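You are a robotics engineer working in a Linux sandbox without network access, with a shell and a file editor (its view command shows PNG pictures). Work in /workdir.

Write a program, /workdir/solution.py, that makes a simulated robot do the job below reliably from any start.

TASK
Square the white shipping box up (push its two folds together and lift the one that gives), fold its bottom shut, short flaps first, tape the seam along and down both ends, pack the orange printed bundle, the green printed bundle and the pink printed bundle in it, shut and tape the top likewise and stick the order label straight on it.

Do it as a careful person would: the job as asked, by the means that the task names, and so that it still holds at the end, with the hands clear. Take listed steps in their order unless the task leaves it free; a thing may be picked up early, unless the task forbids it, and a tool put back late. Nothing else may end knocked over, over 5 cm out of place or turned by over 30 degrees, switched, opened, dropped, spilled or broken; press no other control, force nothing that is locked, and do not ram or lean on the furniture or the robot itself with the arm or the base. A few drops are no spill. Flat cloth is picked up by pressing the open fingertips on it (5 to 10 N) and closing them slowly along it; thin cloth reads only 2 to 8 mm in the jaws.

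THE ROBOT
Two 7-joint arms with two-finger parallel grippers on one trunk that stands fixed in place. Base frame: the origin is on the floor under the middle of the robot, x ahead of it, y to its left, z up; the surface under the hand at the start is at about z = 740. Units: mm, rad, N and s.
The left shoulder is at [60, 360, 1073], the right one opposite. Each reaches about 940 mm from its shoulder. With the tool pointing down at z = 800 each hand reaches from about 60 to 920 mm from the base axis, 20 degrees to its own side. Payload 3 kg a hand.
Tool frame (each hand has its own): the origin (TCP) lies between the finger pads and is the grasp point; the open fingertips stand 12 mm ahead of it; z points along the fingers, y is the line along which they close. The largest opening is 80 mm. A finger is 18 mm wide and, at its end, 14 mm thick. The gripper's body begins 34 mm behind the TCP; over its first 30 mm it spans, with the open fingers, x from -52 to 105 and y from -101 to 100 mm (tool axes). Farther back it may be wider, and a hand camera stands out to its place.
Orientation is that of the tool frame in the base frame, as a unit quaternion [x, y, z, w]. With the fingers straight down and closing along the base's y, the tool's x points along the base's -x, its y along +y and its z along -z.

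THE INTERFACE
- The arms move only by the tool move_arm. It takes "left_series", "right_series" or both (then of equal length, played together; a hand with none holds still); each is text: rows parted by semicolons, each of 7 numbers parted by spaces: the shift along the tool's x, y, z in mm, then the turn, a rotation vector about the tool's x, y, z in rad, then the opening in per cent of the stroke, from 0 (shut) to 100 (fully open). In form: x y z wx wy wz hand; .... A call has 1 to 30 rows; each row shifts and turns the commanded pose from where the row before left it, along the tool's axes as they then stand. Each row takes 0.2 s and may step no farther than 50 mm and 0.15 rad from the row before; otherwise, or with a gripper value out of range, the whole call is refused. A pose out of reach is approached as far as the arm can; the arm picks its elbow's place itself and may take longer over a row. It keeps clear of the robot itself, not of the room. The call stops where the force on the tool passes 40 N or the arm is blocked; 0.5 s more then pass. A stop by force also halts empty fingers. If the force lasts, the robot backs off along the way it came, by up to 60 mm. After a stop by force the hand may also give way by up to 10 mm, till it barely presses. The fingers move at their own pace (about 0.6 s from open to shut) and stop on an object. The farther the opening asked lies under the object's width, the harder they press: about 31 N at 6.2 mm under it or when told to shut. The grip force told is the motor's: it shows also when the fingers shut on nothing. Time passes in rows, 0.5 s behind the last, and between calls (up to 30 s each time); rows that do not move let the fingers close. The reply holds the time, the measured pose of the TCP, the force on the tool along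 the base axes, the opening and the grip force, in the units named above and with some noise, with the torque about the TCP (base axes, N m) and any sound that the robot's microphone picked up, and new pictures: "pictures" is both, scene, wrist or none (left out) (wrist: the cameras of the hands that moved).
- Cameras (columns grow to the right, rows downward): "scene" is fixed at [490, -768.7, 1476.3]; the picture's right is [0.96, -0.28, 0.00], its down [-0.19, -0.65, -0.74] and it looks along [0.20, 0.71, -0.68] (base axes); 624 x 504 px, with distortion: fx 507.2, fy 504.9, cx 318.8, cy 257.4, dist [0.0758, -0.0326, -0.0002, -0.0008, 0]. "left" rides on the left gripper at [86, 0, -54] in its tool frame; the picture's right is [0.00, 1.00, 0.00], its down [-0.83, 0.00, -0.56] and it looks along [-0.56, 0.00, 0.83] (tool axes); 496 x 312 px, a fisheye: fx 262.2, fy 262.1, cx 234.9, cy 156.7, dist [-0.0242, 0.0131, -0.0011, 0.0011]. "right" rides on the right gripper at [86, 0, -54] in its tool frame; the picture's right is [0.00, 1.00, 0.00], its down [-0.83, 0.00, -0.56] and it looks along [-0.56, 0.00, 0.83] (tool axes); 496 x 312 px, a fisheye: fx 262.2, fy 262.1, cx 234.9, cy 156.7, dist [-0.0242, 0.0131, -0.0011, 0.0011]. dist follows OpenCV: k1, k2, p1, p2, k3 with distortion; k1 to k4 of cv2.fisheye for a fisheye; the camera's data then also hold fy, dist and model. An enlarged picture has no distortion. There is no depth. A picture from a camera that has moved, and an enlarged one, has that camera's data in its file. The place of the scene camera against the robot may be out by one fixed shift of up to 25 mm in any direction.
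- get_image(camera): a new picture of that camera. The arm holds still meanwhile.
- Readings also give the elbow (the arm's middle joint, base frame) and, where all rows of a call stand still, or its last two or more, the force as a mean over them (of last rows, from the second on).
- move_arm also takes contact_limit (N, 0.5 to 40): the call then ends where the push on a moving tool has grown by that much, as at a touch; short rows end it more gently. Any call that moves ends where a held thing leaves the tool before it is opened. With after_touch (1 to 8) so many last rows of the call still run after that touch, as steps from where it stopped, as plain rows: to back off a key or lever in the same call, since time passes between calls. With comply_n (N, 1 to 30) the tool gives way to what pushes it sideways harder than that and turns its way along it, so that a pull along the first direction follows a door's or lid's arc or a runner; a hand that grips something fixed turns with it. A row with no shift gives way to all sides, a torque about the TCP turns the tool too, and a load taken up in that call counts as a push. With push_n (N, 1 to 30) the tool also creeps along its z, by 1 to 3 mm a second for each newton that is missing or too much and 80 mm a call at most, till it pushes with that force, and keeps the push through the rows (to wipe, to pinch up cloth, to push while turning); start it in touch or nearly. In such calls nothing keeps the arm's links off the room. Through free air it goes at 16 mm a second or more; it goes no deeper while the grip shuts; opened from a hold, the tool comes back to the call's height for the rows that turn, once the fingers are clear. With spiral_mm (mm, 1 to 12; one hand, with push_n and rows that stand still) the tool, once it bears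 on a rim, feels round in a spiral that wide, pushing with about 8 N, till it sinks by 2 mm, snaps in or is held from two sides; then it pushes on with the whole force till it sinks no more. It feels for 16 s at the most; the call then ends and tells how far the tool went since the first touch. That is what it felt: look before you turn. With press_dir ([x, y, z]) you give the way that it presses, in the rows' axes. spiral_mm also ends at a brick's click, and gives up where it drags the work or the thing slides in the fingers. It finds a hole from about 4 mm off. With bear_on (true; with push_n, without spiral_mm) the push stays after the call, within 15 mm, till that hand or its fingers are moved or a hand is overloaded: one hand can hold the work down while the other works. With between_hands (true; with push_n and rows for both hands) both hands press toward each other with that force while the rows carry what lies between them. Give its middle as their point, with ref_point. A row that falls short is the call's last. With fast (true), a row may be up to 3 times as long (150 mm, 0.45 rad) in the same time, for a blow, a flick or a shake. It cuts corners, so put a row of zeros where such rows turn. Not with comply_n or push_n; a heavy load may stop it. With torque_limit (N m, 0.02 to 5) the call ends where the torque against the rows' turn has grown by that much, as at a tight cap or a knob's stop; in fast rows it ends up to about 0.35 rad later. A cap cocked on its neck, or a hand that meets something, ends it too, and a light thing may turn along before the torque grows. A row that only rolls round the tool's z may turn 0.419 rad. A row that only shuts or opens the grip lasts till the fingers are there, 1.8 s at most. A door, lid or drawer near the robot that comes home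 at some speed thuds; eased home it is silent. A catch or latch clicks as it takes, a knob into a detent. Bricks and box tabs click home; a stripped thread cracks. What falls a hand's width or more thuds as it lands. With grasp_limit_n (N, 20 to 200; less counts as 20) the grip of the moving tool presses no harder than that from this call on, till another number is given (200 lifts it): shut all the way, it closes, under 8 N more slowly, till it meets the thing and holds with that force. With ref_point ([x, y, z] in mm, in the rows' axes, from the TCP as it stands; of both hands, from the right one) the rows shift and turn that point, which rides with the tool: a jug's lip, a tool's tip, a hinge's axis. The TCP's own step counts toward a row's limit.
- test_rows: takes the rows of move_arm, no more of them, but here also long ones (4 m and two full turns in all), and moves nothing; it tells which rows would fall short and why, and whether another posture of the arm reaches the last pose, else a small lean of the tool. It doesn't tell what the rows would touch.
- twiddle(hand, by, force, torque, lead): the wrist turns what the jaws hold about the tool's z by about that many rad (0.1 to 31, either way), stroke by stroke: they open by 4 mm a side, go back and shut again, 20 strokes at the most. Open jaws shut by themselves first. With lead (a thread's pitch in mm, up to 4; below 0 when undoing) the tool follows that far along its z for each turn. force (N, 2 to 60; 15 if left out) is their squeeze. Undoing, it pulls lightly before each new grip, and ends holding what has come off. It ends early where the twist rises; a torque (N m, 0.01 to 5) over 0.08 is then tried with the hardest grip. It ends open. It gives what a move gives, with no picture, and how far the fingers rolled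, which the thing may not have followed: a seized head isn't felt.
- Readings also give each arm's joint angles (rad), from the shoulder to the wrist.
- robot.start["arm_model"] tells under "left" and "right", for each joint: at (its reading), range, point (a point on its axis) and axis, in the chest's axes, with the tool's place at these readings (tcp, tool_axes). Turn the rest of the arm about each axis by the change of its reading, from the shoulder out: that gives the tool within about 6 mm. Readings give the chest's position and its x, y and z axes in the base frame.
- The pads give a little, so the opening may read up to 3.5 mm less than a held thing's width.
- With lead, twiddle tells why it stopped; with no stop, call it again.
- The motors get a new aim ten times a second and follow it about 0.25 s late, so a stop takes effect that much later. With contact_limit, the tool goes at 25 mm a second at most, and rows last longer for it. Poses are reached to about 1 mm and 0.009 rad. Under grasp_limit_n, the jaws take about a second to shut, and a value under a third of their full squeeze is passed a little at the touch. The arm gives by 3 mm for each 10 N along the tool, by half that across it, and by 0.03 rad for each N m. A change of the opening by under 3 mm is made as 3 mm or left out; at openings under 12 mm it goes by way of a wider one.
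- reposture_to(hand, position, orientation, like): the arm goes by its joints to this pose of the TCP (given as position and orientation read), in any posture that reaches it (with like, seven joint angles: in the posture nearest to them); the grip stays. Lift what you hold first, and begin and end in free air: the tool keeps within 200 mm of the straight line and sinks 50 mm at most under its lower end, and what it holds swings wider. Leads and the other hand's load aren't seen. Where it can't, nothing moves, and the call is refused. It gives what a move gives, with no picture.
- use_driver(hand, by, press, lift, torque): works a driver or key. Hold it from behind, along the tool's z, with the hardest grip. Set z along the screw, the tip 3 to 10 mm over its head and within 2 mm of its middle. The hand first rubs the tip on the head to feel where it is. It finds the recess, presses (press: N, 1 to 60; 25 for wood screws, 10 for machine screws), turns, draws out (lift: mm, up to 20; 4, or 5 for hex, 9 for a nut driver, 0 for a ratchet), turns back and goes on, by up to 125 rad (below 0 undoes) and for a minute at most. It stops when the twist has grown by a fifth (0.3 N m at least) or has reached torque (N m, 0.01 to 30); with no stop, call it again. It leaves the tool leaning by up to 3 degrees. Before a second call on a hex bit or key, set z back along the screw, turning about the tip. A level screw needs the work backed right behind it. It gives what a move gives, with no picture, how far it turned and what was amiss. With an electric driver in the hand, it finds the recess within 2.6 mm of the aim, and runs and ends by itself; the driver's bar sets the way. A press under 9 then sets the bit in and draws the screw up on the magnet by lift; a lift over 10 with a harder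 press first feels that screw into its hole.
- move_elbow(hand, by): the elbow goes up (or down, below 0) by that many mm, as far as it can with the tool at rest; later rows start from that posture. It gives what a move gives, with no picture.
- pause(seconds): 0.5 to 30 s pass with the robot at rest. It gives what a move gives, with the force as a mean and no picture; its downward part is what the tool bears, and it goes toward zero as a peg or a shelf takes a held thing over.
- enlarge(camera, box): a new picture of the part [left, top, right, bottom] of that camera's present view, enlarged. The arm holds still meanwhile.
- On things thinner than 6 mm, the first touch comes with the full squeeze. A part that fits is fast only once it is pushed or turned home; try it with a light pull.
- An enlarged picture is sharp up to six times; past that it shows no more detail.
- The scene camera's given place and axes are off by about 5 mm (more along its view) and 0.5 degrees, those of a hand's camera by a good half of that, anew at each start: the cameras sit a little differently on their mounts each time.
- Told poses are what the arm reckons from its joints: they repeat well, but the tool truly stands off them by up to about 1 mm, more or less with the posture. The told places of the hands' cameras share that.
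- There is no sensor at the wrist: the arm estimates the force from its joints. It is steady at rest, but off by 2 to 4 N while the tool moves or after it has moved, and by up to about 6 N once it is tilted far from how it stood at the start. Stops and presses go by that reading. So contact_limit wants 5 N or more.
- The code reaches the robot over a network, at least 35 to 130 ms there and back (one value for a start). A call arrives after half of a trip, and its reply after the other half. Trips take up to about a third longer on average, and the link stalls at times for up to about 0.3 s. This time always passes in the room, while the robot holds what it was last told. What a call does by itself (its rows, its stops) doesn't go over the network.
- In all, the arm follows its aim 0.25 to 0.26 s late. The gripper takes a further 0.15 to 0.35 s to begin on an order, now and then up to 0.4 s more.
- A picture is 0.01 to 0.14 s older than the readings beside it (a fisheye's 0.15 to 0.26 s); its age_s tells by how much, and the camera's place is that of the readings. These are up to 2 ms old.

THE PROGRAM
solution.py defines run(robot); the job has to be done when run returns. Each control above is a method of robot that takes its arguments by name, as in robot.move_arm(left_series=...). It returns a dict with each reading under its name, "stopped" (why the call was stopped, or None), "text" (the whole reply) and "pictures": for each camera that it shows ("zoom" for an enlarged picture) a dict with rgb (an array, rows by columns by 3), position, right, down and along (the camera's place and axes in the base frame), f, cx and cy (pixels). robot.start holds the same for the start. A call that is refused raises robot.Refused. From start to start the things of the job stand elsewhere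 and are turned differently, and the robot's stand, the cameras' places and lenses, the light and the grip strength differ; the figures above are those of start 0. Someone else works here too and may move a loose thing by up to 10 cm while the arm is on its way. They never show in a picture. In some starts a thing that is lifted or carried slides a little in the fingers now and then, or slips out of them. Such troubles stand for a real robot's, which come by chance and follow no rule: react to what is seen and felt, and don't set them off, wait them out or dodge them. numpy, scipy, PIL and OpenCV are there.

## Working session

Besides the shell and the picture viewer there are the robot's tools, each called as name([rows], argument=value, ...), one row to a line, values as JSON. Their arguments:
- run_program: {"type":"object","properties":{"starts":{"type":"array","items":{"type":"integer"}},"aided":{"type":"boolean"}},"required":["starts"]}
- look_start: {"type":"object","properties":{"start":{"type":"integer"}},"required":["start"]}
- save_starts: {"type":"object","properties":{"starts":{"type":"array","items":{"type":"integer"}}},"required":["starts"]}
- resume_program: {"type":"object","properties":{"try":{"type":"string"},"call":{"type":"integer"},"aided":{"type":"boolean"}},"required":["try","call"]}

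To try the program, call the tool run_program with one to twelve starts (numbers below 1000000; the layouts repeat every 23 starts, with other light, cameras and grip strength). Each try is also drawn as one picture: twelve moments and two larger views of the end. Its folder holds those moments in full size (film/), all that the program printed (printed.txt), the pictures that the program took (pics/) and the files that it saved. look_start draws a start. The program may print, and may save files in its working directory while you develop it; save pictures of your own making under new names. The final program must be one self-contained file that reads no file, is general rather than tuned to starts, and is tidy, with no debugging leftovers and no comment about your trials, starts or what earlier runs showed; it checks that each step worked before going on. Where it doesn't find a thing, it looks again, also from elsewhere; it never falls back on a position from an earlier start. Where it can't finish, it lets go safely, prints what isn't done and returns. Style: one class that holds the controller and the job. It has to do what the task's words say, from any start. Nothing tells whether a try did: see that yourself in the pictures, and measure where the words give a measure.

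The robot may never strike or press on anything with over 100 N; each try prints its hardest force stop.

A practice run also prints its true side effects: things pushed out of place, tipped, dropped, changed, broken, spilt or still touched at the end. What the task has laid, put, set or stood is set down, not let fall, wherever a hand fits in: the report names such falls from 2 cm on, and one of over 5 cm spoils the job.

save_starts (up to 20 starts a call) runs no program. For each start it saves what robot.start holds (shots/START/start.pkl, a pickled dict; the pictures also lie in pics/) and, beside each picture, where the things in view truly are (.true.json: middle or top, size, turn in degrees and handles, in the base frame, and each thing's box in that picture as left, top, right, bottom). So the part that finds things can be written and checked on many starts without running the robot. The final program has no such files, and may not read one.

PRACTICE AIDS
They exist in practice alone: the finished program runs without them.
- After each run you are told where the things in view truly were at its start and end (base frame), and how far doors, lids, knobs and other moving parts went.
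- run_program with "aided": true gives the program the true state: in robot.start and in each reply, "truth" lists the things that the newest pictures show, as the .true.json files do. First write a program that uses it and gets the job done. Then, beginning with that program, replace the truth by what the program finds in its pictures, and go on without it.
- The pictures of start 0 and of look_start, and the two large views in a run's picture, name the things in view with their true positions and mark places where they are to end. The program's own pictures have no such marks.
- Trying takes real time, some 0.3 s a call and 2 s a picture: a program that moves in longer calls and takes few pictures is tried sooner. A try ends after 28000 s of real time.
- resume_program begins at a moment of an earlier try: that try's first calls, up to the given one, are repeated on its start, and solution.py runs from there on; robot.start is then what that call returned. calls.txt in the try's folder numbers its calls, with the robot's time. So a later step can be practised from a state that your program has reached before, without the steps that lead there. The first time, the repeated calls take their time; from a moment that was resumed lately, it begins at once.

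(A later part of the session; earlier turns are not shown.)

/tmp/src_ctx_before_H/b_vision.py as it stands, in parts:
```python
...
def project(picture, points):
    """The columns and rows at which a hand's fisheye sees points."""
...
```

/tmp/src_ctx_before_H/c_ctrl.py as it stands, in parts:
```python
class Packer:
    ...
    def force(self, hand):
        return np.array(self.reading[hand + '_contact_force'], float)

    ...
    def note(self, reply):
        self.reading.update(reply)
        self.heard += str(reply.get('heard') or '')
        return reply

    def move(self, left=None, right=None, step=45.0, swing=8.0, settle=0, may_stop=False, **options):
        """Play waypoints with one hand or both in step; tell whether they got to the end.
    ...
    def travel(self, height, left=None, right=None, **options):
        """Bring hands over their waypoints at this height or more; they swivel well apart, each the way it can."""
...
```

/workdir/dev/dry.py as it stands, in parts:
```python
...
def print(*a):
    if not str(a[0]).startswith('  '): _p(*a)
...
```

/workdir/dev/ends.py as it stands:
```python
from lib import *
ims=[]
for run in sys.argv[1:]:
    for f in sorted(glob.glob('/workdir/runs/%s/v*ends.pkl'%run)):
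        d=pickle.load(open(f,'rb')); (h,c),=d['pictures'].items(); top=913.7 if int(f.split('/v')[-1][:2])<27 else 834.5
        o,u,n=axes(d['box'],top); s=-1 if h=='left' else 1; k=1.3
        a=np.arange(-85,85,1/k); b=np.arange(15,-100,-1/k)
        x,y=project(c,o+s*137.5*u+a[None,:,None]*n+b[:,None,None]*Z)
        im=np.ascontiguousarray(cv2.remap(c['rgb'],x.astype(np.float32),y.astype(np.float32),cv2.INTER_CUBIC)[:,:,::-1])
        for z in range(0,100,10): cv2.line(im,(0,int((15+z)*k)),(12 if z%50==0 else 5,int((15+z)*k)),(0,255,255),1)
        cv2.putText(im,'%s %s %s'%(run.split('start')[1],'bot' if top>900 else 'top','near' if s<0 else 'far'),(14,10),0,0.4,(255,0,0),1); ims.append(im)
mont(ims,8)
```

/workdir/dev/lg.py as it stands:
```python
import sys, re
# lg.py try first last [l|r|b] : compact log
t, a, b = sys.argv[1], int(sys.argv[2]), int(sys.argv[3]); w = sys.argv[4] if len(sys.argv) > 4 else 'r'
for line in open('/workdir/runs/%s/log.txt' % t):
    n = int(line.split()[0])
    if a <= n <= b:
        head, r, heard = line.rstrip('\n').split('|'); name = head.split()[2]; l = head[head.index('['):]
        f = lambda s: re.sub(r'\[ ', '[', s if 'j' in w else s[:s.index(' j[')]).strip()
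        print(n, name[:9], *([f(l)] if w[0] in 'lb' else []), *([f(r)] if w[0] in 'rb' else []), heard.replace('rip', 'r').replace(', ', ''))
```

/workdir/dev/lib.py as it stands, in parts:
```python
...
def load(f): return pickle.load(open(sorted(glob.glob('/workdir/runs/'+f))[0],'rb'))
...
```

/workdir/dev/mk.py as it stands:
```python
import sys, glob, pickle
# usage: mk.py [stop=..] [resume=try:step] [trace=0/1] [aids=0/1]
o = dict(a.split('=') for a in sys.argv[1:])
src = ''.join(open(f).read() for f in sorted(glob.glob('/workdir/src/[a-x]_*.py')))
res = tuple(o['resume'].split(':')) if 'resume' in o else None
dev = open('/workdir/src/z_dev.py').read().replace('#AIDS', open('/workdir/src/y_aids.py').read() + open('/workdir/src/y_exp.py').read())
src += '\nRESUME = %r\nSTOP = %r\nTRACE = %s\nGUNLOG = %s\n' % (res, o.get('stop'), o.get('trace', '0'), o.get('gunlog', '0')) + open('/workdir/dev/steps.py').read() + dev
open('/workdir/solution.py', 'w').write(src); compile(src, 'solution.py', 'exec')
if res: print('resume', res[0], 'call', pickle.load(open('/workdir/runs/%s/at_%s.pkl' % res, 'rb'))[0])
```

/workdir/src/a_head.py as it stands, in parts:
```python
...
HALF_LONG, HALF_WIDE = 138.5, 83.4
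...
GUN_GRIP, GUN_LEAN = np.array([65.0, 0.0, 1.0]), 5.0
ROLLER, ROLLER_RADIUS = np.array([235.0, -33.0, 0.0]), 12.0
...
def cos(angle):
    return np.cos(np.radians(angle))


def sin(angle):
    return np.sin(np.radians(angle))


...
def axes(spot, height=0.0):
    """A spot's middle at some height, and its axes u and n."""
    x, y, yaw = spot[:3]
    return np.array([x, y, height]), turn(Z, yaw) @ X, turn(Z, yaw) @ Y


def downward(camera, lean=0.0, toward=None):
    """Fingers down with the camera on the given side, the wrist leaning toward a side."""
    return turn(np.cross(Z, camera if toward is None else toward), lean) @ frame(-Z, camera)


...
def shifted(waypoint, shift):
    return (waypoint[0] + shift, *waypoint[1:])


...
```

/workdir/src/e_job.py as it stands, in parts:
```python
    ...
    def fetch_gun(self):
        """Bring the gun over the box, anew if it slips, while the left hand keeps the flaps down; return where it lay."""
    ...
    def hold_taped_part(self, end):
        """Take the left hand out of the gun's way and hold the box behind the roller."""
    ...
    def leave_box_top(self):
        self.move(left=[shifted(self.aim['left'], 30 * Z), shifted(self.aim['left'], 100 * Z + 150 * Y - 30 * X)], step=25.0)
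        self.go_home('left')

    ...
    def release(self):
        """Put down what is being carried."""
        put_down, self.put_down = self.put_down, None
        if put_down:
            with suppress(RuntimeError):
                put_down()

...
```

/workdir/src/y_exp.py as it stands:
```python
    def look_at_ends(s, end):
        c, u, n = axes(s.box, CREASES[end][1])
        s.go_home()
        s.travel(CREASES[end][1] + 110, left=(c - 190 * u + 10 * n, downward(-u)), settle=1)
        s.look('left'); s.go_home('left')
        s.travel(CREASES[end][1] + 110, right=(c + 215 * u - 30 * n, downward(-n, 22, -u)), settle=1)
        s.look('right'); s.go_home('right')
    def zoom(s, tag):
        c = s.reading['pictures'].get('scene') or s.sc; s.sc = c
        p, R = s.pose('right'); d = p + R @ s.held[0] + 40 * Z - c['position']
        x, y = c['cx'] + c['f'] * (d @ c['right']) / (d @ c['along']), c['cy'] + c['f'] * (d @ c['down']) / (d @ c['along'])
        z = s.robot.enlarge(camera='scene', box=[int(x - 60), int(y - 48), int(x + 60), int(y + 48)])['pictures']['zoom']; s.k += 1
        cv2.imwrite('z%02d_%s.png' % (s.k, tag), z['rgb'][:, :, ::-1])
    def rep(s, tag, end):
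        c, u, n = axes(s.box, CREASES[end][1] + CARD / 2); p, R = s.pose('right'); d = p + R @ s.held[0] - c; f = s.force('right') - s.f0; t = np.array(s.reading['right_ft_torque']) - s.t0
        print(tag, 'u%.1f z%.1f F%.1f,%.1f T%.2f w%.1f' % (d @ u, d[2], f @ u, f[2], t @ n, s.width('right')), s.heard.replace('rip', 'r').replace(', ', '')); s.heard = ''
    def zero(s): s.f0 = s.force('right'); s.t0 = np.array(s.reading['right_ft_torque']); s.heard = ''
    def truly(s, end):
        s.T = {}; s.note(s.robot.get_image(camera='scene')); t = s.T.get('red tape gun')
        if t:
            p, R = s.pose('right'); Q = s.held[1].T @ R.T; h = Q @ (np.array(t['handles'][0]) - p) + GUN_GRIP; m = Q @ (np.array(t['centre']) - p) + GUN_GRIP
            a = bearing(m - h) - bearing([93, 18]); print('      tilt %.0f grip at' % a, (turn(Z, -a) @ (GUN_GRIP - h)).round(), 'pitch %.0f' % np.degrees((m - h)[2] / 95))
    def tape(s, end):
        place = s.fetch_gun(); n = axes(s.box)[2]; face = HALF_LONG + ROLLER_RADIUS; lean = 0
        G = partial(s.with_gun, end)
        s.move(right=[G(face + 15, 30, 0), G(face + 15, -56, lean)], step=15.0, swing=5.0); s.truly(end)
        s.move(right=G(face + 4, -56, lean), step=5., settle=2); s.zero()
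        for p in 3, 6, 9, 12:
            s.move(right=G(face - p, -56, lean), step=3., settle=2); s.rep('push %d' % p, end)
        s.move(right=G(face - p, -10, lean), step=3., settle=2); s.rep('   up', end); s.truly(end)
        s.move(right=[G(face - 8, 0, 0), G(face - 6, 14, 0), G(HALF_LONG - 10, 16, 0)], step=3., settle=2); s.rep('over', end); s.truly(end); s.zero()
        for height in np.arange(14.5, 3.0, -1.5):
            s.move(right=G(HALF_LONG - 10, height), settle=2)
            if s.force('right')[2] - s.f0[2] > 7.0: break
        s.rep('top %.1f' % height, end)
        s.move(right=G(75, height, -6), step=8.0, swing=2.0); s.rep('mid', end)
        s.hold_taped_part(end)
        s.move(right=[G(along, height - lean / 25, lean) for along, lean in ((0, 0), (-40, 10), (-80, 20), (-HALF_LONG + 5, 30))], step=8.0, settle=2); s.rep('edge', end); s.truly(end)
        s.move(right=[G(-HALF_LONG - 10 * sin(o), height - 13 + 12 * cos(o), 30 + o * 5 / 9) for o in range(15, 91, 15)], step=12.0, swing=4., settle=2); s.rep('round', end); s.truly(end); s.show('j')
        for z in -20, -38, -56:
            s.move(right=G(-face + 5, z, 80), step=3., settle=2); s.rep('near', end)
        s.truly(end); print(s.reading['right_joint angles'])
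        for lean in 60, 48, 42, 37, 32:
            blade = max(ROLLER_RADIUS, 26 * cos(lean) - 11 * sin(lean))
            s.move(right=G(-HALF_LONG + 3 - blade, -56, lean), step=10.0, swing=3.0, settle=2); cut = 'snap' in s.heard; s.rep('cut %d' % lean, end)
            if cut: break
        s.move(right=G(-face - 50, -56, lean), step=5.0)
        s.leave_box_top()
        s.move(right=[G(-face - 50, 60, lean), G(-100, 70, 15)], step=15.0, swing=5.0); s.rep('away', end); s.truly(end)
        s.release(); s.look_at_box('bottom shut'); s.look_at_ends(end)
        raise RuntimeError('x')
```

resume_program(try="072_start8", call=84, aided=true)

```text
start 8: the program ran to its end; ended at 433 s after 75 calls; force stops 0; side effects: none; picture: runs/077_start8/film.png
truly, at the start (base frame, mm): white shipping box middle [703.0, 70.0, 742.0], turned -90.0 degrees; orange printed bundle middle [714.0, 252.0, 754.0], turned -3.0 degrees; white shipping box inside top [663.0, 70.0, 823.0], turned -90.0 degrees; green printed bundle middle [603.0, 434.0, 754.0], turned 99.0 degrees; pink printed bundle middle [801.0, 433.0, 754.0], turned -82.0 degrees; order label middle [695.0, -482.0, 815.0], turned -95.0 degrees; white shipping box back bottom flap middle [617.0, -90.0, 751.0], turned to 0.0 degrees (shut 90.0, open 0.0); white shipping box right bottom flap middle [621.0, -145.0, 745.0], turned to -0.0 degrees (shut 90.0, open 0.0); white shipping box front bottom flap middle [617.0, 70.0, 742.0], turned to 0.0 degrees (shut 90.0, open 0.0); white shipping box back wall middle [703.0, -90.0, 751.0], turned to 178.0 degrees (shut 90.0, open 0.0); white shipping box left bottom flap middle [621.0, 125.0, 748.0], turned to 0.0 degrees (shut 90.0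, open 0.0); white shipping box right wall middle [703.0, -145.0, 745.0], turned to 2.0 degrees (shut 90.0, open 0.0); white shipping box left wall middle [703.0, 125.0, 748.0], turned to 2.0 degrees (shut 90.0, open 0.0); white shipping box back top flap middle [789.0, -90.0, 751.0], turned to 0.0 degrees (shut 90.0, open 0.0); red tape gun middle [732.0, -285.0, 769.0], turned 0.0 degrees; white shipping box front top flap middle [789.0, 70.0, 742.0], turned to 0.0 degrees (shut 90.0, open 0.0)
truly, at the end (base frame, mm): white shipping box middle [632.0, -142.0, 866.0], turned -14.0 degrees; orange printed bundle middle [714.0, 252.0, 754.0], turned -3.0 degrees; white shipping box inside top [651.0, -62.0, 906.0], turned -14.0 degrees; green printed bundle middle [603.0, 434.0, 754.0], turned 99.0 degrees; pink printed bundle middle [801.0, 433.0, 754.0], turned -82.0 degrees; order label middle [695.0, -482.0, 815.0], turned -95.0 degrees; white shipping box front bottom flap middle [642.0, -102.0, 912.0], turned to 90.3 degrees (shut 90.0, open 0.0); white shipping box left bottom flap middle [560.0, -41.0, 906.0], turned to 92.8 degrees (shut 90.0, open 0.0); white shipping box left wall middle [521.0, -30.0, 866.0], turned to 88.3 degrees (shut 90.0, open 0.0); white shipping box back bottom flap middle [666.0, -23.0, 912.0], turned to 90.4 degrees (shut 90.0, open 0.0); white shipping box right bottom flap middle [747.0, -85.0, 905.0], turned to 94.5 degrees (shut 90.0, open 0.0); white shipping box front top flap middle [632.0, -141.0, 780.0], turned to 1.2 degrees (shut 90.0, open 0.0); white shipping box back wall middle [675.0, 16.0, 866.0], turned to 91.7 degrees (shut 90.0, open 0.0); white shipping box right wall middle [786.0, -95.0, 866.0], turned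 to 88.3 degrees (shut 90.0, open 0.0); red tape gun middle [729.0, -286.0, 769.0], turned 0.0 degrees; white shipping box left top flap middle [521.0, -30.0, 784.0], turned to 0.0 degrees (shut 90.0, open 0.0)
truly, parts that move: white shipping box back bottom flap turns from 90 (shut) to 0 (open) degrees: 0 at the start, 0 to 90.4 on the way, 90.4 at the end; white shipping box right bottom flap turns from 90 (shut) to 0 (open) degrees: -0 at the start, -0 to 94.6 on the way, 94.5 at the end; white shipping box front bottom flap turns from 90 (shut) to 0 (open) degrees: 0 at the start, 0 to 90.4 on the way, 90.3 at the end; white shipping box back wall turns from 90 (shut) to 0 (open) degrees: 178 at the start, 91.6 to 178 on the way, 91.7 at the end; white shipping box left bottom flap turns from 90 (shut) to 0 (open) degrees: 0 at the start, 0 to 92.9 on the way, 92.8 at the end; white shipping box right wall turns from 90 (shut) to 0 (open) degrees: 2 at the start, 2 to 88.4 on the way, 88.3 at the end; white shipping box left wall turns from 90 (shut) to 0 (open) degrees: 2 at the start, 2 to 88.4 on the way, 88.3 at the end; white shipping box back top flap turns from 90 (shut) to 0 (open) degrees: 0 at the start, 0 to 0.5 on the way, 0.5 at the end
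== tape1 84
   gun v11 1.00 e[-1  0  0] 
 below 0.78 [-0.8  1.  -0.3];      tilt -1 grip at [66.  0. -0.] pitch -1
push 3 u150.6 z-57.6 F4.1,-0.1 T-0.56 w22.0 
push 6 u148.1 z-57.1 F3.9,-0.4 T-0.58 w22.0 
push 9 u146.7 z-56.6 F4.2,-0.6 T-0.68 w22.4 
push 12 u143.9 z-57.1 F5.1,-0.1 T-0.76 w22.4 
   up u142.7 z-10.8 F3.4,-1.7 T-0.65 w22.4 rr
      tilt 2 grip at [65.  1.  1.] pitch 0
over u128.0 z16.1 F1.8,-0.9 T-0.06 w22.0 
      tilt -0 grip at [64.  0.  0.] pitch -1
top 8.5 u127.2 z11.7 F0.3,10.5 T0.21 w22.0 r
mid u73.2 z11.6 F1.2,9.2 T0.38 w22.0 r
edge u-129.9 z11.3 F-0.4,9.4 T-0.53 w22.0 rrrrrr
      tilt -0 grip at [65.  0.  0.] pitch -0
round u-149.1 z-3.7 F-2.4,0.2 T0.25 w22.0 
      tilt -1 grip at [65.  1.  1.] pitch 1
j #122 t=355 L[677 -6 928] f[-2.4 1.3 13.5] w16 j0.5,0.9,-1.7 R[349 8 972] f[-2.1 -0.3 -5.5] w22 j2.6,1.3,-1.2 
near u-148.1 z-20.9 F-7.5,1.7 T0.49 w22.0 r
near u-147.6 z-39.8 F-7.2,0.8 T0.38 w22.0 r
near u-147.6 z-56.7 F-6.4,0.8 T0.44 w22.0 
      tilt -1 grip at [65.  1.  1.] pitch 0
[0.003, 0.194, 0.644, 2.8, 2.529, 1.337, -1.381]
cut 60 u-147.8 z-55.2 F-3.5,-0.6 T0.09 w22.0 
cut 48 u-148.0 z-55.4 F-3.3,0.2 T0.19 w22.0 
cut 42 u-148.1 z-55.5 F-2.6,-0.1 T0.17 w22.0 
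cut 37 u-150.7 z-56.1 F-2.8,0.6 T0.16 w22.0 
cut 32 u-152.8 z-55.3 F-2.6,-1.2 T0.07 w22.0 
away u-99.0 z69.9 F-4.4,0.2 T0.09 w22.0 snap
      tilt -1 grip at [65.  1.  1.] pitch -0
   bottom shut v13 0.85 [653.2 -64.  -14.1] d[2 2 0] c914  
FAILED x [('<lambda>', 1427), ('tape', 1577)]
failed #158 t=432 L[ 520 300 1130] f[0.7 0.7 0.3] w16 j0.0,1.2,0.1 R[ 520 -300 1130] f[ 0.9 1.4 -0.8] w56 j0.0,1.2,0.1 
      BOX[632, -142, 866] y-14 t90 Bw=92 bbf=90 fbf=90 ftf=1 lbf=93 ltf=0 lw=88 rbf=94 rw=88
[[0.045, -0.293, 0.077, 2.236, 0.023, 1.197, 0.112], [0.089, -0.295, 0.037, 2.236, 0.01, 1.199, 0.12]]
```

```bash
cd /workdir/dev; python3 ends.py 077_start8 076_start8; grep -n "snap" ../runs/077_start8/log.txt | cut -c1-250; grep -c . ../runs/077_start8/log.txt; grep -i "snap" ../runs/072_start10/log.txt ../runs/072_start7/log.txt ../runs/072_start1/log.txt | sed 's/.*start\([0-9]*\).log.txt:\([0-9]* [^ ]* [^ ]*\).*| \(.*\)| \(.*\)/\1 \2 \3 \4/' | cut -c1-140
```

```text
52:136 t384 tape [ 520 300 1130] f[0.3 0.9 0.4] w16 j[ 0. -0.3 0.1 2.2 0. 1.2 0.1] | [ 542 -41 1156] f[-4.3 -0.5 -5.5] w22 j[-0.1 -0.2 0.4 2.4 2. 1.1 0.6] | snap
75
10 134 t379 finish_tape [ 422 23 1014] f[-1.4 0.2 -7.2] w22 j[ 0. -0.1 0.6 2.6 2.4 0.9 -0.2]  snap
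10 305 t845 start_tape [ 849 -57 1001] f[ 4. 0.3 -6.3] w22 j[0. 1. 0.3 1.1 1.2 1. 1.3]  snap, rip, rip
10 317 t885 finish_tape [380 36 903] f[-0.9 0.9 -3.5] w22 j[ 0.1 0.2 0.6 2.7 2.7 1.1 -1. ]  rip, rip, snap, rip
10 319 t889 finish_tape [420 29 937] f[-0.4 1. -4.7] w22 j[ 0. 0.2 0.7 2.6 2.5 1. -0.5]  snap
7 119 t362 finish_tape [ 456 19 1015] f[ 0.4 0.4 -5.5] w22 j[ 0. -0.1 0.6 2.5 2.5 0.9 -0.3]  snap
7 315 t896 start_tape [860 -83 968] f[ 6. -0.4 -4. ] w22 j[-0. 1. 0.3 1.1 1.3 1. 1.2]  rip, snap, rip
7 316 t899 start_tape [ 863 -84 1004] f[ 0.7 1.2 -5.1] w22 j[-0. 1. 0.3 1.1 1.2 1. 1.2]  snap, rip
7 330 t942 finish_tape [416 25 899] f[-3.2 2.2 -2.3] w23 j[ 0. 0.3 0.6 2.6 2.6 1.1 -1. ]  rip, rip, snap, rip
7 340 t964 finish_tape [ 575 -12 1083] f[ 0.4 0.8 -5.4] w22 j[-0.1 0.1 0.6 2.2 1.9 0.8 0.5]  snap
1 128 t366 finish_tape [ 433 -42 1015] f[-2.5 0.4 -3.1] w23 j[ 0.1 -0.2 0.4 2.7 2.4 0.9 -0.2]  snap
1 299 t832 start_tape [ 804 -152 1026] f[ 2.3 -1.1 4.2] w22 j[-0. 0.6 0.1 1.5 1.5 1. 1. ]  snap, rip
1 318 t875 finish_tape [401 -19 902] f[-4.3 0.5 -2. ] w24 j[ 0.2 0.2 0.4 2.8 2.7 1.2 -1. ]  snap, rip
1 328 t896 finish_tape [ 550 -66 1084] f[ 1.1 0.6 -3.1] w22 j[ 0.1 -0.1 0.3 2.4 2. 0.9 0.5]  snap
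```

View /workdir/pics/m.png

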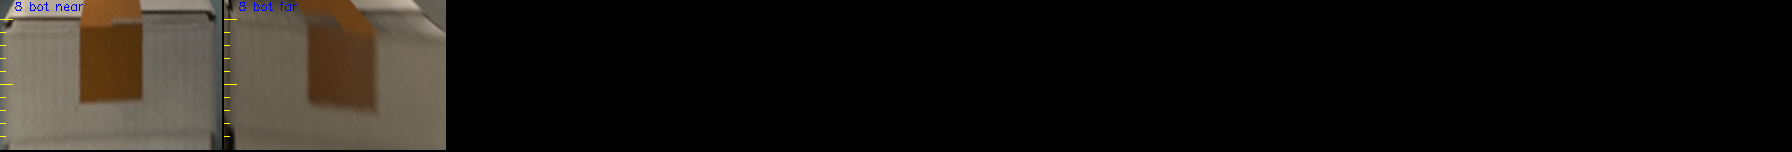

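```bash
cd /workdir/dev; cat > /tmp/e.py <<'E'
open('/workdir/src/y_exp.py','w').write(open('/workdir/dev/y_exp_head.py').read()+'''    def tape(s, end):
        place = s.fetch_gun(); n = axes(s.box)[2]; face = HALF_LONG + ROLLER_RADIUS; lean = 0
        G = partial(s.with_gun, end); L = lambda lane, *a: shifted(G(*a), lane * n)
        s.move(right=[G(face + 15, 30, 0), L(-53, face + 15, -58, lean)], step=15.0, swing=5.0); s.truly(end)
        for lane in -53, 0:
            s.move(right=L(lane, face + 4, -58, lean), step=5., settle=2); s.zero()
            s.move(right=L(lane, face - 11, -58, lean), step=3., settle=2); s.rep('lane %d' % lane, end)
            for z in (-10,) if lane else (-50, -42, -34, -26, -18, -10):
                s.move(right=L(lane, face - 11, z, lean), step=3., settle=2); s.rep('   up', end)
            if lane: s.move(right=[L(lane, face + 6, -10, lean), L(0, face + 6, -58, lean)], step=8., settle=2); s.rep('   off', end)
        s.move(right=[G(face - 9, 0, 0), G(face - 8, 10, 0), G(HALF_LONG, 12, 0), G(HALF_LONG - 10, 14, 0)], step=3., settle=2); s.rep('over', end); s.zero()
        for height in np.arange(12, 3.0, -1.5):
            s.move(right=G(HALF_LONG - 10, height), settle=2)
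            if s.force('right')[2] - s.f0[2] > 7.0: break
        s.rep('top %.1f' % height, end)
        s.move(right=G(75, height, -6), step=8.0, swing=2.0); s.rep('mid', end)
        s.hold_taped_part(end)
        s.move(right=[G(along, height - lean / 25, lean) for along, lean in ((0, 0), (-40, 10), (-80, 20), (-HALF_LONG + 5, 30))], step=8.0, settle=2); s.rep('edge', end)
        s.move(right=[G(-HALF_LONG - 8 * sin(o), height - 13 + 11 * cos(o), 30 + o * 5 / 9) for o in range(15, 91, 15)], step=12.0, swing=4., settle=2); s.rep('round', end)
        for z in range(-16, -57, -8):
            s.move(right=G(-face + 5, z, 80), step=3., settle=2); s.rep('near', end)
        print(s.reading['right_joint angles'])
        for lean, push in (50, 3), (38, 3), (38, 5), (38, 7), (38, 10), (33, 10):
            blade = max(ROLLER_RADIUS, 26 * cos(lean) - 11 * sin(lean))
            s.move(right=G(-HALF_LONG + push - blade, -56, lean), step=10.0, swing=3.0, settle=2); cut = 'snap' in s.heard; s.rep('cut %d %d' % (lean, push), end)
            if cut: break
        s.move(right=G(-face - 50, -56, lean), step=5.0)
        s.leave_box_top()
        s.move(right=[G(-face - 50, 60, lean), G(-100, 70, 15)], step=15.0, swing=5.0); s.rep('away', end)
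        s.release(); s.look_at_ends(end)
        s.travel(1050., right=(np.array([770., 0, 1050.]), downward(-X, 20)), settle=1)
        cv2.imwrite('leaf.png', s.robot.enlarge(camera='right', box=[60, 110, 420, 312])['pictures']['zoom']['rgb'][::-1, ::-1, ::-1])
''')
E
python3 /tmp/e.py; cd ..; python3 dev/mk.py resume=072_start10:tape2 stop=label
```

```text
resume 072_start10 call 286
```

resume_program(try="072_start10", call=286, aided=true)

```text
start 10: the program ran to its end; ended at 909 s after 46 calls; force stops 2, the hardest at 42 N; side effects: order box back top is still touched; tape gun is still touched; picture: runs/078_start10/film.png
truly, at the start (base frame, mm): orange printed bundle middle [744.0, 346.0, 754.0], turned -174.0 degrees; white shipping box inside top [689.0, 150.0, 823.0], turned -99.0 degrees; green printed bundle middle [785.0, 444.0, 754.0], turned -1.0 degrees; pink printed bundle middle [719.0, 562.0, 754.0], turned 160.0 degrees; order label middle [756.0, -412.0, 815.0], turned -81.0 degrees; white shipping box back bottom flap middle [617.0, -1.0, 751.0], turned to 0.0 degrees (shut 90.0, open 0.0); white shipping box back wall middle [702.0, -15.0, 751.0], turned to 178.0 degrees (shut 90.0, open 0.0); white shipping box back top flap middle [787.0, -28.0, 751.0], turned to 0.0 degrees (shut 90.0, open 0.0); red tape gun middle [779.0, -245.0, 769.0], turned 5.0 degrees; white shipping box front bottom flap middle [642.0, 157.0, 742.0], turned to 0.0 degrees (shut 90.0, open 0.0); white shipping box left bottom flap middle [655.0, 211.0, 748.0], turned to 0.0 degrees (shut 90.0, open 0.0)
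truly, at the end (base frame, mm): orange printed bundle middle [702.0, 35.0, 761.0], turned 175.0 degrees; white shipping box inside top [697.0, -20.0, 748.0], turned 173.0 degrees; green printed bundle middle [697.0, -13.0, 761.0], turned 173.0 degrees; pink printed bundle middle [689.0, -58.0, 761.0], turned -7.0 degrees; order label middle [756.0, -412.0, 815.0], turned -81.0 degrees; white shipping box back top flap middle [699.0, 21.0, 833.0], turned to 90.3 degrees (shut 90.0, open 0.0); red tape gun middle [431.0, 24.0, 909.0], turned -6.0 degrees; white shipping box back wall middle [704.0, 62.0, 787.0], turned to 91.0 degrees (shut 90.0, open 0.0); white shipping box right top flap middle [600.0, -8.0, 829.0], turned to 90.0 degrees (shut 90.0, open 0.0); white shipping box front top flap middle [692.0, -61.0, 833.0], turned to 90.3 degrees (shut 90.0, open 0.0); white shipping box back bottom flap middle [699.0, 21.0, 742.0], turned to 90.1 degrees (shut 90.0, open 0.0); white shipping box left top flap middle [791.0, -32.0, 829.0], turned to 90.0 degrees (shut 90.0, open 0.0); white shipping box right wall middle [560.0, -3.0, 787.0], turned to 89.0 degrees (shut 90.0, open 0.0); white shipping box front bottom flap middle [692.0, -61.0, 742.0], turned to 90.1 degrees (shut 90.0, open 0.0); white shipping box left bottom flap middle [791.0, -32.0, 745.0], turned to 89.8 degrees (shut 90.0, open 0.0); white shipping box left wall middle [832.0, -36.0, 787.0], turned to 89.0 degrees (shut 90.0, open 0.0)
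truly, parts that move: white shipping box back bottom flap turns from 90 (shut) to 0 (open) degrees: 0 at the start, -0.1 to 90.4 on the way, 90.1 at the end; white shipping box back wall turns from 90 (shut) to 0 (open) degrees: 178 at the start, 45 to 178 on the way, 91 at the end; white shipping box back top flap turns from 90 (shut) to 0 (open) degrees: 0 at the start, -146.4 to 90.3 on the way, 90.3 at the end; white shipping box front bottom flap turns from 90 (shut) to 0 (open) degrees: 0 at the start, -0.2 to 90.5 on the way, 90.1 at the end; white shipping box left bottom flap turns from 90 (shut) to 0 (open) degrees: 0 at the start, 0 to 153.5 on the way, 89.8 at the end; white shipping box left wall turns from 90 (shut) to 0 (open) degrees: 2 at the start, 2 to 135 on the way, 89 at the end; white shipping box left top flap turns from 90 (shut) to 0 (open) degrees: 0 at the start, 0 to 124.7 on the way, 90 at the end; white shipping box front top flap turns from 90 (shut) to 0 (open) degrees: 0 at the start, -148.7 to 90.3 on the way, 90.3 at the end
== tape2 286
   gun v32 1.00 [ 683. -245.    6.] 
 below 0.78 [-1.8 -1.3  0. ];      tilt -0 grip at [66.  0. -1.] pitch -2
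lane -53 u149.4 z-58.2 F6.7,-0.7 T-1.22 w21.8 
   up u149.0 z-10.5 F4.0,-3.2 T-1.19 w21.8 
   off u158.0 z-57.8 F-0.2,-0.2 T-0.02 w21.8 
lane 0 u149.0 z-58.2 F6.0,-0.5 T-1.16 w21.8 r
   up u149.0 z-50.2 F4.9,-1.4 T-1.04 w21.8 r
   up u148.5 z-42.3 F6.3,-1.5 T-0.94 w21.8 snapr
   up u148.7 z-34.2 F5.3,-1.9 T-1.10 w21.8 r
   up u148.5 z-25.5 F5.5,-0.4 T-1.18 w21.8 
   up u148.5 z-17.9 F4.7,-2.2 T-1.13 w21.8 r
   up u148.3 z-9.3 F5.2,-1.7 T-1.17 w21.8 
over u129.9 z14.5 F1.5,-0.8 T-0.11 w21.8 
top 9.0 u128.6 z11.6 F-0.5,7.7 T0.09 w21.8 r
mid u74.5 z11.5 F-0.9,6.8 T0.03 w21.8 r
edge u-128.5 z11.3 F-0.6,11.2 T-0.68 w21.8 rrrrrr
round u-144.7 z3.4 F-5.4,9.0 T-1.28 w21.8 
near u-145.5 z-2.8 F-12.5,14.9 T-1.79 w22.6 
  ?? call 326 right [-4.2  1.1  3.6] 4.2 deg [-12.4   1.5  14. ] ''
near u-145.8 z-8.5 F-16.0,18.5 T-2.08 w22.9 
  ?? call 327 right [-5.8  1.1  3.8] 4.5 deg [-15.8   1.7  12. ] ''
near u-147.1 z-15.6 F-19.4,16.5 T-2.40 w23.7 
  ?? call 328 right [-6.   1.2  3.9] 4.9 deg [-17.7   2.9  13.5] ''
near u-146.9 z-22.1 F-21.5,18.0 T-2.41 w24.4 
  ?? call 329 right [-6.4  1.   4.4] 5.1 deg [-18.4   1.   14.8] ''
near u-147.1 z-29.1 F-21.8,19.3 T-2.70 w25.5 
  ?? call 330 right [-5.4  0.6  3.7] 5.5 deg [-17.4   3.   13.3] ''
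near u-145.8 z-36.6 F-21.2,17.8 T-3.05 w26.6 
[0.096, 0.562, 0.508, 2.623, 2.4, 1.368, -1.674]
  !! call 331 stopped in row 11 (right hand): the force on the tool passed its limit at 42 N (the readings are from after the stop); the commanded pose is now the measured one []
FAILED stopped in row 11 (right hand): the force on the tool passed its limit at 42 N (the readings are from after the stop); the commanded pose is now the measured one [('<lambda>', 1427), ('tape', 1573), ('move', 1462), ('move', 463)]
failed #331 t=909 L[685 41 850] f[-1.6 -1.4 3.1] w16 j0.2,0.7,-1.7 R[394 28 913] f[ 1.3 -3.2 0.6] w23 j2.4,1.2,-1.0 
      BOX[687, -101, 787] y173 t90 Bw=91 bbf=90 btf=90 fbf=90 ftf=90 lbf=90 ltf=90 rtf=90 rw=89
[[-0.162, 0.846, 0.634, 1.676, 0.243, 0.677, -1.674], [-0.028, 0.305, 0.625, 2.628, 2.374, 1.211, -0.969]]
```

```bash
cd /workdir/dev; cat > /tmp/e.py <<'E'
open('/workdir/src/y_exp.py','w').write(open('/workdir/dev/y_exp_head.py').read()+'''    def tape(s, end):
        place = s.fetch_gun(); n = axes(s.box)[2]; face = HALF_LONG + ROLLER_RADIUS; lean = 0; low = -56 if end == 'bottom' else -42
        G = partial(s.with_gun, end); L = lambda lane, *a: shifted(G(*a), lane * n)
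        s.move(right=[G(face + 15, 30, 0), G(face + 15, low, lean)], step=15.0, swing=5.0); s.truly(end)
        s.move(right=G(face + 6, low, lean), step=5., settle=2); s.zero()
        for p in 6, 12, 18, 24, 30:
            s.move(right=G(face - p, low, lean), step=3., settle=2); s.rep('push %d' % p, end)
            if s.t0 @ n - np.array(s.reading['right_ft_torque']) @ n > 1.0: break
        s.truly(end)
        for z in np.linspace(low, -12, 4)[1:]:
            s.move(right=G(face - p, z, lean), step=3., settle=2); s.rep('   up', end)
        s.truly(end)
        s.move(right=[G(face - min(p, 12), -4, 0), G(face - 9, 10, 0), G(HALF_LONG, 13, 0), G(HALF_LONG - 10, 15, 0)], step=3., settle=2); s.rep('over', end); s.zero(); s.truly(end)
        for height in np.arange(13, 3.0, -1.5):
            s.move(right=G(HALF_LONG - 10, height), settle=2)
            if s.force('right')[2] - s.f0[2] > 7.0: break
        s.rep('top %.1f' % height, end)
        s.move(right=G(75, height, -6), step=8.0, swing=2.0); s.rep('mid', end)
        s.hold_taped_part(end)
        s.move(right=[G(along, height - lean / 25, lean) for along, lean in ((0, 0), (-40, 10), (-80, 20), (-HALF_LONG + 3, 30))], step=8.0, settle=2); s.rep('edge', end)
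        s.move(right=[G(-HALF_LONG + 3 - 21 * sin(o), height - 22 + 21 * cos(o), 30 + o * 5 / 9) for o in range(15, 91, 15)], step=12.0, swing=4., settle=2); s.rep('round', end); s.zero()
        for p in 1, 3, 5, 7, 9:
            s.move(right=G(-face + p, height - 22, 80), step=3., settle=2); s.rep('near %d' % p, end)
            if (s.f0 - s.force('right')) @ axes(s.box)[1] > 6: break
        s.move(right=G(-face + p, low, 80), step=3., settle=2); s.rep('down', end)
        print(s.reading['right_joint angles'])
        for lean, push in (50, -2), (38, 0), (38, 3), (38, 6), (38, 10), (33, 10):
            blade = max(ROLLER_RADIUS, 26 * cos(lean) - 11 * sin(lean))
            s.move(right=G(-HALF_LONG + p + push - blade, low, lean), step=10.0, swing=3.0, settle=2); cut = 'snap' in s.heard; s.rep('cut %d %d' % (lean, push), end)
            if cut: break
        s.move(right=G(-face - 50, low, lean), step=5.0)
        s.leave_box_top()
        s.move(right=[G(-face - 50, 60, lean), G(-100, 70, 15)], step=15.0, swing=5.0); s.rep('away', end)
        s.release(); s.look_at_ends(end)
        s.travel(1050., right=(np.array([770., 0, 1050.]), downward(-X, 20)), settle=1)
        cv2.imwrite('leaf.png', s.robot.enlarge(camera='right', box=[60, 110, 420, 312])['pictures']['zoom']['rgb'][::-1, ::-1, ::-1])
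''')
E
python3 /tmp/e.py; cd ..; python3 dev/mk.py resume=072_start8:tape1 stop=flip
```

```text
resume 072_start8 call 84
```

resume_program(try="072_start8", call=84, aided=true)

```text
start 8: the program ran to its end; ended at 432 s after 71 calls; force stops 0; side effects: none; picture: runs/079_start8/film.png
truly, at the start (base frame, mm): white shipping box middle [703.0, 70.0, 742.0], turned -90.0 degrees; orange printed bundle middle [714.0, 252.0, 754.0], turned -3.0 degrees; white shipping box inside top [663.0, 70.0, 823.0], turned -90.0 degrees; green printed bundle middle [603.0, 434.0, 754.0], turned 99.0 degrees; pink printed bundle middle [801.0, 433.0, 754.0], turned -82.0 degrees; order label middle [695.0, -482.0, 815.0], turned -95.0 degrees; white shipping box back bottom flap middle [617.0, -90.0, 751.0], turned to 0.0 degrees (shut 90.0, open 0.0); white shipping box right bottom flap middle [621.0, -145.0, 745.0], turned to -0.0 degrees (shut 90.0, open 0.0); white shipping box front bottom flap middle [617.0, 70.0, 742.0], turned to 0.0 degrees (shut 90.0, open 0.0); white shipping box back wall middle [703.0, -90.0, 751.0], turned to 178.0 degrees (shut 90.0, open 0.0); white shipping box left bottom flap middle [621.0, 125.0, 748.0], turned to 0.0 degrees (shut 90.0, open 0.0); white shipping box right wall middle [703.0, -145.0, 745.0], turned to 2.0 degrees (shut 90.0, open 0.0); white shipping box left wall middle [703.0, 125.0, 748.0], turned to 2.0 degrees (shut 90.0, open 0.0); white shipping box back top flap middle [789.0, -90.0, 751.0], turned to 0.0 degrees (shut 90.0, open 0.0); red tape gun middle [732.0, -285.0, 769.0], turned 0.0 degrees; white shipping box front top flap middle [789.0, 70.0, 742.0], turned to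 0.0 degrees (shut 90.0, open 0.0)
truly, at the end (base frame, mm): white shipping box middle [634.0, -142.0, 866.0], turned -13.0 degrees; orange printed bundle middle [714.0, 252.0, 754.0], turned -3.0 degrees; white shipping box inside top [653.0, -63.0, 906.0], turned -13.0 degrees; green printed bundle middle [603.0, 434.0, 754.0], turned 99.0 degrees; pink printed bundle middle [801.0, 433.0, 754.0], turned -82.0 degrees; order label middle [695.0, -482.0, 815.0], turned -95.0 degrees; white shipping box right bottom flap middle [749.0, -84.0, 905.0], turned to 94.5 degrees (shut 90.0, open 0.0); white shipping box back bottom flap middle [666.0, -24.0, 912.0], turned to 90.4 degrees (shut 90.0, open 0.0); white shipping box back wall middle [676.0, 16.0, 866.0], turned to 91.6 degrees (shut 90.0, open 0.0); white shipping box right wall middle [788.0, -95.0, 866.0], turned to 88.4 degrees (shut 90.0, open 0.0); white shipping box front bottom flap middle [643.0, -103.0, 912.0], turned to 90.3 degrees (shut 90.0, open 0.0); white shipping box left bottom flap middle [561.0, -42.0, 906.0], turned to 92.8 degrees (shut 90.0, open 0.0); white shipping box right top flap middle [788.0, -95.0, 784.0], turned to -0.0 degrees (shut 90.0, open 0.0); white shipping box back top flap middle [676.0, 16.0, 780.0], turned to 0.5 degrees (shut 90.0, open 0.0); white shipping box left wall middle [522.0, -31.0, 866.0], turned to 88.4 degrees (shut 90.0, open 0.0); box leaflet middle [1004.0, 33.0, 873.0], turned -81.0 degrees
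truly, parts that move: white shipping box back bottom flap turns from 90 (shut) to 0 (open) degrees: 0 at the start, 0 to 90.5 on the way, 90.4 at the end; white shipping box right bottom flap turns from 90 (shut) to 0 (open) degrees: -0 at the start, -0 to 94.6 on the way, 94.5 at the end; white shipping box front bottom flap turns from 90 (shut) to 0 (open) degrees: 0 at the start, 0 to 90.4 on the way, 90.3 at the end; white shipping box back wall turns from 90 (shut) to 0 (open) degrees: 178 at the start, 91.6 to 178 on the way, 91.6 at the end; white shipping box left bottom flap turns from 90 (shut) to 0 (open) degrees: 0 at the start, 0 to 92.9 on the way, 92.8 at the end; white shipping box right wall turns from 90 (shut) to 0 (open) degrees: 2 at the start, 2 to 88.4 on the way, 88.4 at the end; white shipping box left wall turns from 90 (shut) to 0 (open) degrees: 2 at the start, 2 to 88.4 on the way, 88.4 at the end; white shipping box back top flap turns from 90 (shut) to 0 (open) degrees: 0 at the start, 0 to 0.5 on the way, 0.5 at the end
== tape1 84
   gun v11 1.00 [ 636. -304.    0.] 
 below 0.77 [ 1.5  1.1 -0.2];      tilt -1 grip at [66.  1. -1.] pitch -2
push 6 u148.2 z-55.6 F5.1,-0.2 T-0.46 w22.0 
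push 12 u143.5 z-56.2 F5.4,-0.4 T-0.59 w22.4 
push 18 u138.6 z-55.8 F5.6,-0.5 T-0.71 w23.2 
push 24 u133.1 z-55.8 F6.7,-0.1 T-0.80 w23.6 
push 30 u127.7 z-55.5 F7.3,-0.4 T-0.89 w24.0 
      tilt 7 grip at [63.  1.  2.] pitch 1
   up u127.2 z-41.8 F5.1,-1.9 T-0.91 w24.0 r
   up u126.9 z-27.5 F4.6,-1.0 T-0.85 w24.0 r
   up u126.6 z-12.7 F5.0,-1.9 T-0.87 w24.0 r
      tilt 8 grip at [63.  1.  2.] pitch 1
over u128.9 z14.7 F0.7,-0.9 T0.08 w22.0 r
      tilt -0 grip at [62.  0.  1.] pitch 0
top 11.5 u128.5 z14.5 F1.1,9.7 T0.12 w22.0 
mid u74.1 z14.4 F0.5,8.8 T0.22 w22.0 r
edge u-132.6 z13.7 F-0.9,8.8 T-0.42 w22.0 rrrrrr
round u-156.3 z-11.7 F-1.9,1.5 T0.09 w22.0 
near 1 u-150.7 z-12.1 F-4.5,-1.5 T0.38 w22.0 r
near 3 u-149.5 z-12.2 F-7.0,-0.6 T0.34 w22.0 
down u-149.3 z-57.4 F-4.4,0.0 T0.28 w22.0 rr
[0.009, 0.197, 0.642, 2.8, 2.531, 1.339, -1.384]
cut 50 -2 u-148.4 z-56.2 F-0.1,-0.9 T-0.04 w22.4 
cut 38 0 u-148.4 z-56.4 F0.3,-1.8 T-0.00 w22.4 
cut 38 3 u-146.8 z-56.2 F-3.4,0.3 T0.15 w22.4 
cut 38 6 u-147.0 z-56.2 F-7.9,2.8 T0.42 w22.4 
cut 38 10 u-143.1 z-55.4 F-10.5,5.0 T0.48 w23.2 
cut 33 10 u-144.0 z-53.4 F-9.3,5.4 T0.39 w24.0 
away u-98.1 z70.5 F-0.0,-2.1 T-0.15 w22.0 snap
== flip 155
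```

```bash
cd /workdir; python3 dev/lg.py 079_start8 124 136 b | cut -c1-150; python3 - <<'E'
import cv2, numpy as np, pickle, sys
sys.path.insert(0,'dev')
from lib import *
d=pickle.load(open('runs/079_start8/v11_look_at.pkl','rb')); c=d['pictures']['right']
o,u,n=axes([636,-304,0],795.); k=4.
a=np.arange(120,270,1/k); b=np.arange(95,-60,-1/k)
x,y=project(c,o+a[None,:,None]*u+b[:,None,None]*n)
im=np.ascontiguousarray(cv2.remap(c['rgb'],x.astype(np.float32),y.astype(np.float32),cv2.INTER_CUBIC)[:,:,::-1])
for p,r in (((235,-33),12),((224,-7),1),((131,26),57)): cv2.circle(im,(int((p[0]-120)*k),int((95-p[1])*k)),int(r*k),(0,255,0),1)
l=cv2.imread('runs/079_start8/leaf.png'); l=cv2.resize(l,(int(l.shape[1]*620/l.shape[0]),620))
cv2.imwrite('pics/m.png',np.hstack([im[:620],l]))
E
```

```text
124 tape [679 -5 929] f[1.8 -0.3 11.3] w16 [349 9 919] f[-7. 0. -4.5] w22  rr
125 tape [679 -5 929] f[1.3 -0.2 11.7] w16 [400 -4 992] f[-2.5 0.1 -5.4] w22  
126 tape [679 -5 929] f[1.2 0.2 11.8] w16 [430 -12 1012] f[-2.2 -0.1 -6.3] w22  
127 tape [679 -5 929] f[1.6 0. 11.5] w16 [432 -12 1012] f[-5.8 0.6 -4.2] w22  
128 tape [679 -5 929] f[2.3 -0.2 11.1] w16 [433 -12 1012] f[-10.4 0.8 -1.7] w22  
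129 tape [679 -5 929] f[2.7 -0.3 10.8] w16 [437 -12 1013] f[-12.7 2.2 0.5] w23  
130 tape [679 -5 929] f[2.5 -0.1 10.9] w16 [448 -15 1021] f[-11.6 1.8 0.9] w24  
131 tape [679 -5 929] f[1.4 0.4 11.8] w16 [394 -2 1018] f[-1.2 -1.4 -5.9] w24  
132 leave_box [647 144 1023] f[0.2 0.5 1.2] w16 [394 -2 1019] f[-1.5 -0.9 -6. ] w24  
133 rise [647 144 1100] f[-1.1 0.8 1.2] w16 [394 -2 1018] f[-1.7 -0.9 -5.9] w24  
134 repose [520 300 1130] f[1.2 -0.8 -0.3] w16 [394 -2 1019] f[-1.9 -0.5 -5.6] w24  
135 tape [520 300 1130] f[0.7 0.4 -0.5] w16 [542 -40 1157] f[-2.6 -0.5 -6.6] w22  snap
136 rise [520 300 1130] f[0.8 0.2 -0.5] w16 [542 -40 1157] f[-2.3 -0.7 -6.8] w22  
```

View /workdir/pics/m.png

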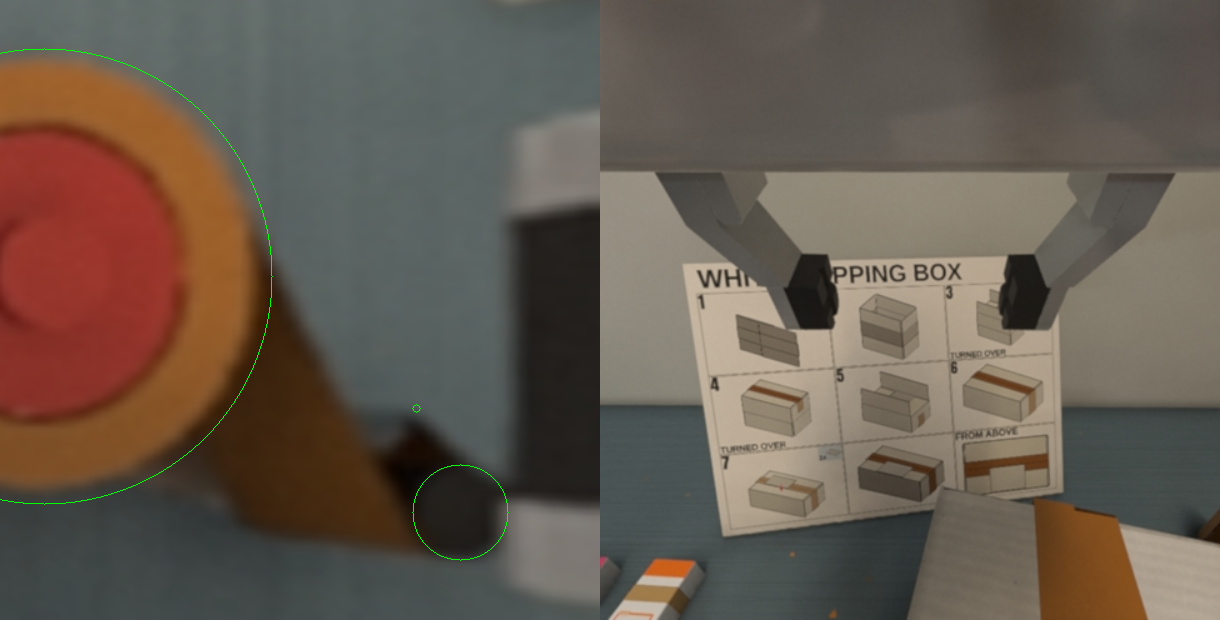

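```bash
cd /workdir/dev; cat > /tmp/e.py <<'E'
import pickle
n,d=pickle.load(open('/workdir/runs/079_start8/at_tape1.pkl','rb')); pickle.dump((124,d),open('/workdir/runs/079_start8/at_tape1.pkl','wb'))
open('/workdir/src/y_exp.py','w').write(open('/workdir/dev/y_exp_head.py').read()+'''    def tape(s, end):
        in_hand = downward(-X, GUN_LEAN).T; s.held = in_hand @ (ROLLER - GUN_GRIP), in_hand
        face = HALF_LONG + ROLLER_RADIUS; low = -56; G = partial(s.with_gun, end)
        s.aim['right'] = G(-face + 3, low, 80); s.opening['right'] = 0.; s.note(s.robot.get_image(camera='scene')); s.zero(); s.f0 = np.array([-2.2, 0, -6.])
        for lean in 65, 55, 50, 46, 43, 40, 37, 34, 31, 28:
            s.move(right=G(-face + 5, low, lean), step=10.0, swing=3.0, settle=2); cut = 'snap' in s.heard; s.rep('cut %d' % lean, end)
            if lean < 47: s.zoom('l%d' % lean)
            if cut: break
        s.truly(end)
        raise RuntimeError('x')
''')
E
python3 /tmp/e.py; cd ..; python3 dev/mk.py resume=079_start8:tape1 stop=flip
```

```text
resume 079_start8 call 124
```

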